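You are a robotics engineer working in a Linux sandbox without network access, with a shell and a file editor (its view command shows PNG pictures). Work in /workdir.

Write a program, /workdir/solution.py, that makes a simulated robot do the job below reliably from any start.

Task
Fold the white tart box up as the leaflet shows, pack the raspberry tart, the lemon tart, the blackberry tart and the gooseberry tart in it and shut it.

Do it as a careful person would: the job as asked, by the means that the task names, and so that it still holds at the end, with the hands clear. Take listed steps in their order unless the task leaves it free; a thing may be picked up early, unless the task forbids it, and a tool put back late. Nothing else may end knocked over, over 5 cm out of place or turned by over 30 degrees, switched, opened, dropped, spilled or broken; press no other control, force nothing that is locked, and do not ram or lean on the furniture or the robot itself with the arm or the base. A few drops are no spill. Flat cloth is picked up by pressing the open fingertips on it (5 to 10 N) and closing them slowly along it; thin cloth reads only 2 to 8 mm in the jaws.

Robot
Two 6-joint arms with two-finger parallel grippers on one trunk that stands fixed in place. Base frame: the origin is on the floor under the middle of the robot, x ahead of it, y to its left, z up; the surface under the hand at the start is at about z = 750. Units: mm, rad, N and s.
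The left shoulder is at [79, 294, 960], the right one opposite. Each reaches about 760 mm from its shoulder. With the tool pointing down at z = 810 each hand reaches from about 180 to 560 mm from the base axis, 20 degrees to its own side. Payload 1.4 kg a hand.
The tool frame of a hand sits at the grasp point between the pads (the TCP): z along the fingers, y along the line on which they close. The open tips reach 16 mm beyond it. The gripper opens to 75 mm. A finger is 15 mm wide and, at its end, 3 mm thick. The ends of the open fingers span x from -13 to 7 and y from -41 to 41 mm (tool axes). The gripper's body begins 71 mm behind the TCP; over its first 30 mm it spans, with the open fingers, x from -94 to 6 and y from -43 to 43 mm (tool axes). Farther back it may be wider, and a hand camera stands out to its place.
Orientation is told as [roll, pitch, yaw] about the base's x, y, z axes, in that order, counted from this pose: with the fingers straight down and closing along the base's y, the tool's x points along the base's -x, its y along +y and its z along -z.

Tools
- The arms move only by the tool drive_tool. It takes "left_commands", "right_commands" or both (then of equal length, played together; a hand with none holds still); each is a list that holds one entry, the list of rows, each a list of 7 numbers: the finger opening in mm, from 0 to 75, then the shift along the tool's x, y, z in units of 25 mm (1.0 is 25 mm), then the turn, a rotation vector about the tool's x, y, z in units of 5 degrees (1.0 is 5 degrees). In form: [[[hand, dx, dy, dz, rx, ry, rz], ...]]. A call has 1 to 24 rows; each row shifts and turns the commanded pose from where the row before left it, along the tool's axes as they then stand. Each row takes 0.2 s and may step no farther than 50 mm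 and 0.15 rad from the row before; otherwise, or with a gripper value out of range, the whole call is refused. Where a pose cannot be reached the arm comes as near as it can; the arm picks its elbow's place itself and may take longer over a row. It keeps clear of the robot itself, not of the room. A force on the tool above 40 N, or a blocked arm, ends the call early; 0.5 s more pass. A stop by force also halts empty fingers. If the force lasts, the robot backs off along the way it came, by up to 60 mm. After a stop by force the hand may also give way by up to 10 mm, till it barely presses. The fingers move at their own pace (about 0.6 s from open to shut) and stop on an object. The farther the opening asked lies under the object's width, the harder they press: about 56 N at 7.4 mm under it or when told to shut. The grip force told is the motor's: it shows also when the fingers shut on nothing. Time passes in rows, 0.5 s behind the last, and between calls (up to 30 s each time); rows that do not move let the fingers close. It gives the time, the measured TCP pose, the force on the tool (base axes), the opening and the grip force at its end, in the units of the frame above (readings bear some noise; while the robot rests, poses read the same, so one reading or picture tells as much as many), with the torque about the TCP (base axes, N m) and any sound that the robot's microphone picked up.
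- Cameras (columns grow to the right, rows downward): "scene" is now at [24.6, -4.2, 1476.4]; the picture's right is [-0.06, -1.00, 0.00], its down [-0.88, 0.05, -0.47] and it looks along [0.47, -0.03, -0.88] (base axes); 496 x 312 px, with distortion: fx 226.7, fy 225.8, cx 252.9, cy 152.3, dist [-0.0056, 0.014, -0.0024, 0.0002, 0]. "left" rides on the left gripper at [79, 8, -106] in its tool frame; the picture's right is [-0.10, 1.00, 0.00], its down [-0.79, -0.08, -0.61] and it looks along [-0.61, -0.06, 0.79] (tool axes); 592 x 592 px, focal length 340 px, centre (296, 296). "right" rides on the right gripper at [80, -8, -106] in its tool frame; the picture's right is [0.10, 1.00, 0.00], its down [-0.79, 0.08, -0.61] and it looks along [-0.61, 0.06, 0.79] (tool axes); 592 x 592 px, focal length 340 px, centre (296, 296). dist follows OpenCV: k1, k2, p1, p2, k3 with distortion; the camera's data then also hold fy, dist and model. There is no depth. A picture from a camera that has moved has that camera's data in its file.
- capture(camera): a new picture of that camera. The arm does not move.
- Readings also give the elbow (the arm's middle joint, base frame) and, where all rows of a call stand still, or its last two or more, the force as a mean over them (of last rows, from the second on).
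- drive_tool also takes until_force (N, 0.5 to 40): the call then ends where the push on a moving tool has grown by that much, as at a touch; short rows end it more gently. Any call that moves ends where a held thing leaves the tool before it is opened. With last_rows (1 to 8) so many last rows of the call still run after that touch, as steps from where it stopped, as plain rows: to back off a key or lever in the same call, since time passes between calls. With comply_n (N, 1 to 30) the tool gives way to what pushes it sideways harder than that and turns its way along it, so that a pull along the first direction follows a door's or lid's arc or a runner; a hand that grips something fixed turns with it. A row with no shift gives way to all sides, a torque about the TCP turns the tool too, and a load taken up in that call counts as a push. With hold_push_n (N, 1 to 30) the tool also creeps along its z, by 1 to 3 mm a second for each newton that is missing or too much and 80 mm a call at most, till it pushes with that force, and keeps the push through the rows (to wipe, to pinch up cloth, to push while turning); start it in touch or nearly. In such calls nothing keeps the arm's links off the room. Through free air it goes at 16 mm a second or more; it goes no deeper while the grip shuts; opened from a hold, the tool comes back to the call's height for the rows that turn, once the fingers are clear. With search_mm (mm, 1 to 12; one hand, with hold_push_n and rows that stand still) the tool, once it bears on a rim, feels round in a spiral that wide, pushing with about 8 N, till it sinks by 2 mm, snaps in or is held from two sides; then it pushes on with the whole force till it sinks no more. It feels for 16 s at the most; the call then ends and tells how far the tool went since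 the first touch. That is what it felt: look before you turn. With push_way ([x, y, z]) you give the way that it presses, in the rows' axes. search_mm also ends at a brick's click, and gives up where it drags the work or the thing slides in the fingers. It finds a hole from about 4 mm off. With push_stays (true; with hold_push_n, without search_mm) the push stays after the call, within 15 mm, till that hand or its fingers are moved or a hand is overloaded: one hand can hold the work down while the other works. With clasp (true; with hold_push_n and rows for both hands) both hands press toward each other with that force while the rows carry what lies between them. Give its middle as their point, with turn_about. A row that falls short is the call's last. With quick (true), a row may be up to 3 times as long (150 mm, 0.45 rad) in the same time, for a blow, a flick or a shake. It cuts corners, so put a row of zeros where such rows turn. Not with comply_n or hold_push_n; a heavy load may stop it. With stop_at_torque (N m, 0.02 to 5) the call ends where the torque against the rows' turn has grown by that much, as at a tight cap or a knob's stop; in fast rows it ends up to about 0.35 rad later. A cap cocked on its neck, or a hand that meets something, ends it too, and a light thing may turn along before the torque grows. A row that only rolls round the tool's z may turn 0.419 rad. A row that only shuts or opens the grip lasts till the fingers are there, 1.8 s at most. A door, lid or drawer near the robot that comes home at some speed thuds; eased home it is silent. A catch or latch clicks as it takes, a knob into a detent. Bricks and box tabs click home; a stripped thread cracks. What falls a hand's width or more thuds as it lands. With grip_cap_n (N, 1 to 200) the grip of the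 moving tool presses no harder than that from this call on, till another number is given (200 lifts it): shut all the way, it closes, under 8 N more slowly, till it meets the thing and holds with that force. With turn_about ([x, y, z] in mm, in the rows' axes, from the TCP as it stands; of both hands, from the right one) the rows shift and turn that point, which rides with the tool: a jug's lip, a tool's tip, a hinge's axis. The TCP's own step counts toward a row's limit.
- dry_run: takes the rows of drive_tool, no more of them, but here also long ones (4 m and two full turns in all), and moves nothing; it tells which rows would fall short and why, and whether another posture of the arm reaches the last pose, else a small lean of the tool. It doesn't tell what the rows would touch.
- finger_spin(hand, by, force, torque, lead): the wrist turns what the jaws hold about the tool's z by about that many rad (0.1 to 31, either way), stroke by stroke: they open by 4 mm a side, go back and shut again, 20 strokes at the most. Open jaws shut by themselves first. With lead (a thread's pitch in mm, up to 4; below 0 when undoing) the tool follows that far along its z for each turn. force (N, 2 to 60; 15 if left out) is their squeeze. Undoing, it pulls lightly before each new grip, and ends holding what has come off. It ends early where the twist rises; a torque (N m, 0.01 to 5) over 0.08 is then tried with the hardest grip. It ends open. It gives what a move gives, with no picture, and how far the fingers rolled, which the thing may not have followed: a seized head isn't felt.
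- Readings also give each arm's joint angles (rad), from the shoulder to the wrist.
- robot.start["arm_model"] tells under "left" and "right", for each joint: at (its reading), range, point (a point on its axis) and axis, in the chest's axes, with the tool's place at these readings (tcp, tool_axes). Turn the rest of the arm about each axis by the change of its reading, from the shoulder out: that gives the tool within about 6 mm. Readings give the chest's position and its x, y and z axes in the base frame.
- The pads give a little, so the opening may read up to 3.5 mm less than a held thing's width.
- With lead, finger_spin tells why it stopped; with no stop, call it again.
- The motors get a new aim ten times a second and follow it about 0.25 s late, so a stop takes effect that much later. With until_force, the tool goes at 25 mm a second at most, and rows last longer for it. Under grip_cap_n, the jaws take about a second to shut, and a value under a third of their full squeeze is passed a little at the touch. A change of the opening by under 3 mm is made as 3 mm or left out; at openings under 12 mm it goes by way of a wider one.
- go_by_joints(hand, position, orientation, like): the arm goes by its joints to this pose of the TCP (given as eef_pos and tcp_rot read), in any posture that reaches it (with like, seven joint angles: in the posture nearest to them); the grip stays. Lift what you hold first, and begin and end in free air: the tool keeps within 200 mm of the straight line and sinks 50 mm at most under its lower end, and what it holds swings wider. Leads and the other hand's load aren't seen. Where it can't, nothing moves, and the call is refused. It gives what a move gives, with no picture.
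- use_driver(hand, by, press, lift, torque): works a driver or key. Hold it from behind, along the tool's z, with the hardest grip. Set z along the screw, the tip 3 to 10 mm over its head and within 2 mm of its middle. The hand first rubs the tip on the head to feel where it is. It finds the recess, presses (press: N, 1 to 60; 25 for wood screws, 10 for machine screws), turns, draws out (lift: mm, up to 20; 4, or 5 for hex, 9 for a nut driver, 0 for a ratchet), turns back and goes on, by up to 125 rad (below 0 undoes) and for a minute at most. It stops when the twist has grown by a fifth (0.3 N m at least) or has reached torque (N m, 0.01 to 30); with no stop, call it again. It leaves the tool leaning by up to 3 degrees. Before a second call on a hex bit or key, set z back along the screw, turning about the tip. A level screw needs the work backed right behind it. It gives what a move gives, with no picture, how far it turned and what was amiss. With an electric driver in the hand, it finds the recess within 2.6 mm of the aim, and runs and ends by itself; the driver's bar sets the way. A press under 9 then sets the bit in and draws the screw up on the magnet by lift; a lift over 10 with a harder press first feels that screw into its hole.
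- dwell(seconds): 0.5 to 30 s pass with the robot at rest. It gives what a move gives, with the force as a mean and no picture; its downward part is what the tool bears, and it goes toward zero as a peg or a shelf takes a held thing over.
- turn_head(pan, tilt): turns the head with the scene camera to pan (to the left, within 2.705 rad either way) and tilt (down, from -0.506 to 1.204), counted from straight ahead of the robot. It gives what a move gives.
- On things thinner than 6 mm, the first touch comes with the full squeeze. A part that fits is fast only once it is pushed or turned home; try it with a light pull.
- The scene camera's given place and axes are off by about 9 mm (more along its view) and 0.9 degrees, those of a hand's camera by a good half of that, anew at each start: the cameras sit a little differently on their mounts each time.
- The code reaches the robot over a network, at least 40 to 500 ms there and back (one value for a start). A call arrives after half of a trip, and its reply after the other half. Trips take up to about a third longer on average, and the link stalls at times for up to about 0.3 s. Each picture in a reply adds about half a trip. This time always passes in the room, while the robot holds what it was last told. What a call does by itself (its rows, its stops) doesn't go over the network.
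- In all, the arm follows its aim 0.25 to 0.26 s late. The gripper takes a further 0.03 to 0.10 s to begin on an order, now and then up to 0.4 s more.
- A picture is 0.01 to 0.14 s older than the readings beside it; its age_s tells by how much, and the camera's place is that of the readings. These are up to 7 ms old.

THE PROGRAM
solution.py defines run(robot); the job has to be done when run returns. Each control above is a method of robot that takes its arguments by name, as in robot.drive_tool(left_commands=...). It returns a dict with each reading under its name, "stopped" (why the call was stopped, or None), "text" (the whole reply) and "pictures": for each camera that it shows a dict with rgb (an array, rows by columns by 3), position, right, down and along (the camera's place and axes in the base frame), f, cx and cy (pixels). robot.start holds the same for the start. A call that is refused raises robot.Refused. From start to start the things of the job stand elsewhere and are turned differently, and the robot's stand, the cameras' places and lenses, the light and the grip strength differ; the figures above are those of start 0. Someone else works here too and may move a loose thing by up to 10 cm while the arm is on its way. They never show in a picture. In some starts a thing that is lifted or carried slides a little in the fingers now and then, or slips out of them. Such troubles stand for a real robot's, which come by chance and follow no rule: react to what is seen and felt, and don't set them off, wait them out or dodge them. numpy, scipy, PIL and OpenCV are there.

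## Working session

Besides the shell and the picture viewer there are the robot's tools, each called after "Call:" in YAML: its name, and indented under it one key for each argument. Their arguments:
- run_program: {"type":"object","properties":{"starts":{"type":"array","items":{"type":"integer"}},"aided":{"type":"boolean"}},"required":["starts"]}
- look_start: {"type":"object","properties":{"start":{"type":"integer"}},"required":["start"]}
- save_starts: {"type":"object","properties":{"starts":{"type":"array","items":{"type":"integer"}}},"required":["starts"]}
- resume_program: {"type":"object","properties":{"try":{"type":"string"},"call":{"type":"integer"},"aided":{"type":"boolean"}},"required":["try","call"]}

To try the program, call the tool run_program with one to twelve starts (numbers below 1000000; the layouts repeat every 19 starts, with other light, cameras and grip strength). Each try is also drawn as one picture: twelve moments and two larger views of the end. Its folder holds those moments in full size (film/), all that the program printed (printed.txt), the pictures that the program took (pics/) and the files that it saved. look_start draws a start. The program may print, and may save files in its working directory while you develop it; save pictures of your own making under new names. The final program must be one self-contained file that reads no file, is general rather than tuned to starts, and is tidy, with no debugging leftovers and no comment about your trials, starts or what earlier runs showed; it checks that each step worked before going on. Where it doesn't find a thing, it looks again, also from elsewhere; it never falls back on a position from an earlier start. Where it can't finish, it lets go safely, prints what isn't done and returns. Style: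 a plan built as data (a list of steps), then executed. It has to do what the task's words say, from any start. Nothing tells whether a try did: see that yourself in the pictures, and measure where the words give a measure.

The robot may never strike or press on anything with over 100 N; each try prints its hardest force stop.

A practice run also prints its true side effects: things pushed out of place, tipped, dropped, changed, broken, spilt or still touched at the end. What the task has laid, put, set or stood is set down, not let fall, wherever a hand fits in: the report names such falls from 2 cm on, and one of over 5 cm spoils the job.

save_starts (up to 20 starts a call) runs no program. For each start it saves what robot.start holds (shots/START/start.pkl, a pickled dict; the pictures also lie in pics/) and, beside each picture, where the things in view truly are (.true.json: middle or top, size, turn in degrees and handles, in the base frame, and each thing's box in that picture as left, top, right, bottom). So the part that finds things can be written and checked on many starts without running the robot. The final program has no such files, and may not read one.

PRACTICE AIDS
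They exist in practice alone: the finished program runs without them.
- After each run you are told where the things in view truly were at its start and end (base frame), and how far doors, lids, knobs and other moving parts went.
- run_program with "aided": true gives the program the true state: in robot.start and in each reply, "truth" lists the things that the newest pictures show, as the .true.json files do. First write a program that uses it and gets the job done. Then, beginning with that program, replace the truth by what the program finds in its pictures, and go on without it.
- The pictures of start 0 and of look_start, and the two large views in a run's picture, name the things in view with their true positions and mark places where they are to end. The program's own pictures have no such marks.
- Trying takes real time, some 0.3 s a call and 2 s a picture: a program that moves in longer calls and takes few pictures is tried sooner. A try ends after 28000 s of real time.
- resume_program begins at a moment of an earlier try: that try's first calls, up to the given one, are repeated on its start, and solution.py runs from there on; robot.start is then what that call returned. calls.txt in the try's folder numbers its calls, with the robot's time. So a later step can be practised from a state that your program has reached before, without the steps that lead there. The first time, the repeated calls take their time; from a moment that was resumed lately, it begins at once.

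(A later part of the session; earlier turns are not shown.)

```bash
cd /workdir && ls && wc -l src/*.py crease.py && cat x
```

```text
core.py
crease.py
crease_old.py
crop.py
errfit.py
exp.py
exp_law.py
fake.py
fitall.py
fits.pkl
k2.py
k3.py
k4.py
k5.py
k6.py
k7.py
k8.py
k9.py
kfit.py
l2
last.py
lay.py
lg
lib0.py
lib1.py
mk.sh
mkx.py
mont.py
old_vision.py
pics
q.py
runs
s1.py
s10.py
s2.py
s3.py
s4.py
s5.py
s6.py
s7.py
s8.py
s9.py
shots
sim.py
solution.py
src
start0
t1.py
t2.py
t3.py
t4.py
t5.py
t6.py
v
vis.py
vt.py
x
  110 src/a_base.py
   79 src/b_abox.py
  243 src/b_vision.py
  105 src/c_arm.py
  145 src/d_rig.py
   94 src/dev.py
  369 crease.py
 1145 total
#!/bin/bash
# x RUN CALL < body : builds an experiment
cat crease.py > exp.py; echo "def run(robot):
    rig,_=restore(robot); h='right'" >> exp.py; sed 's/^/    /' >> exp.py; python3 mkx.py $1 $2 && python3 fake.py
```

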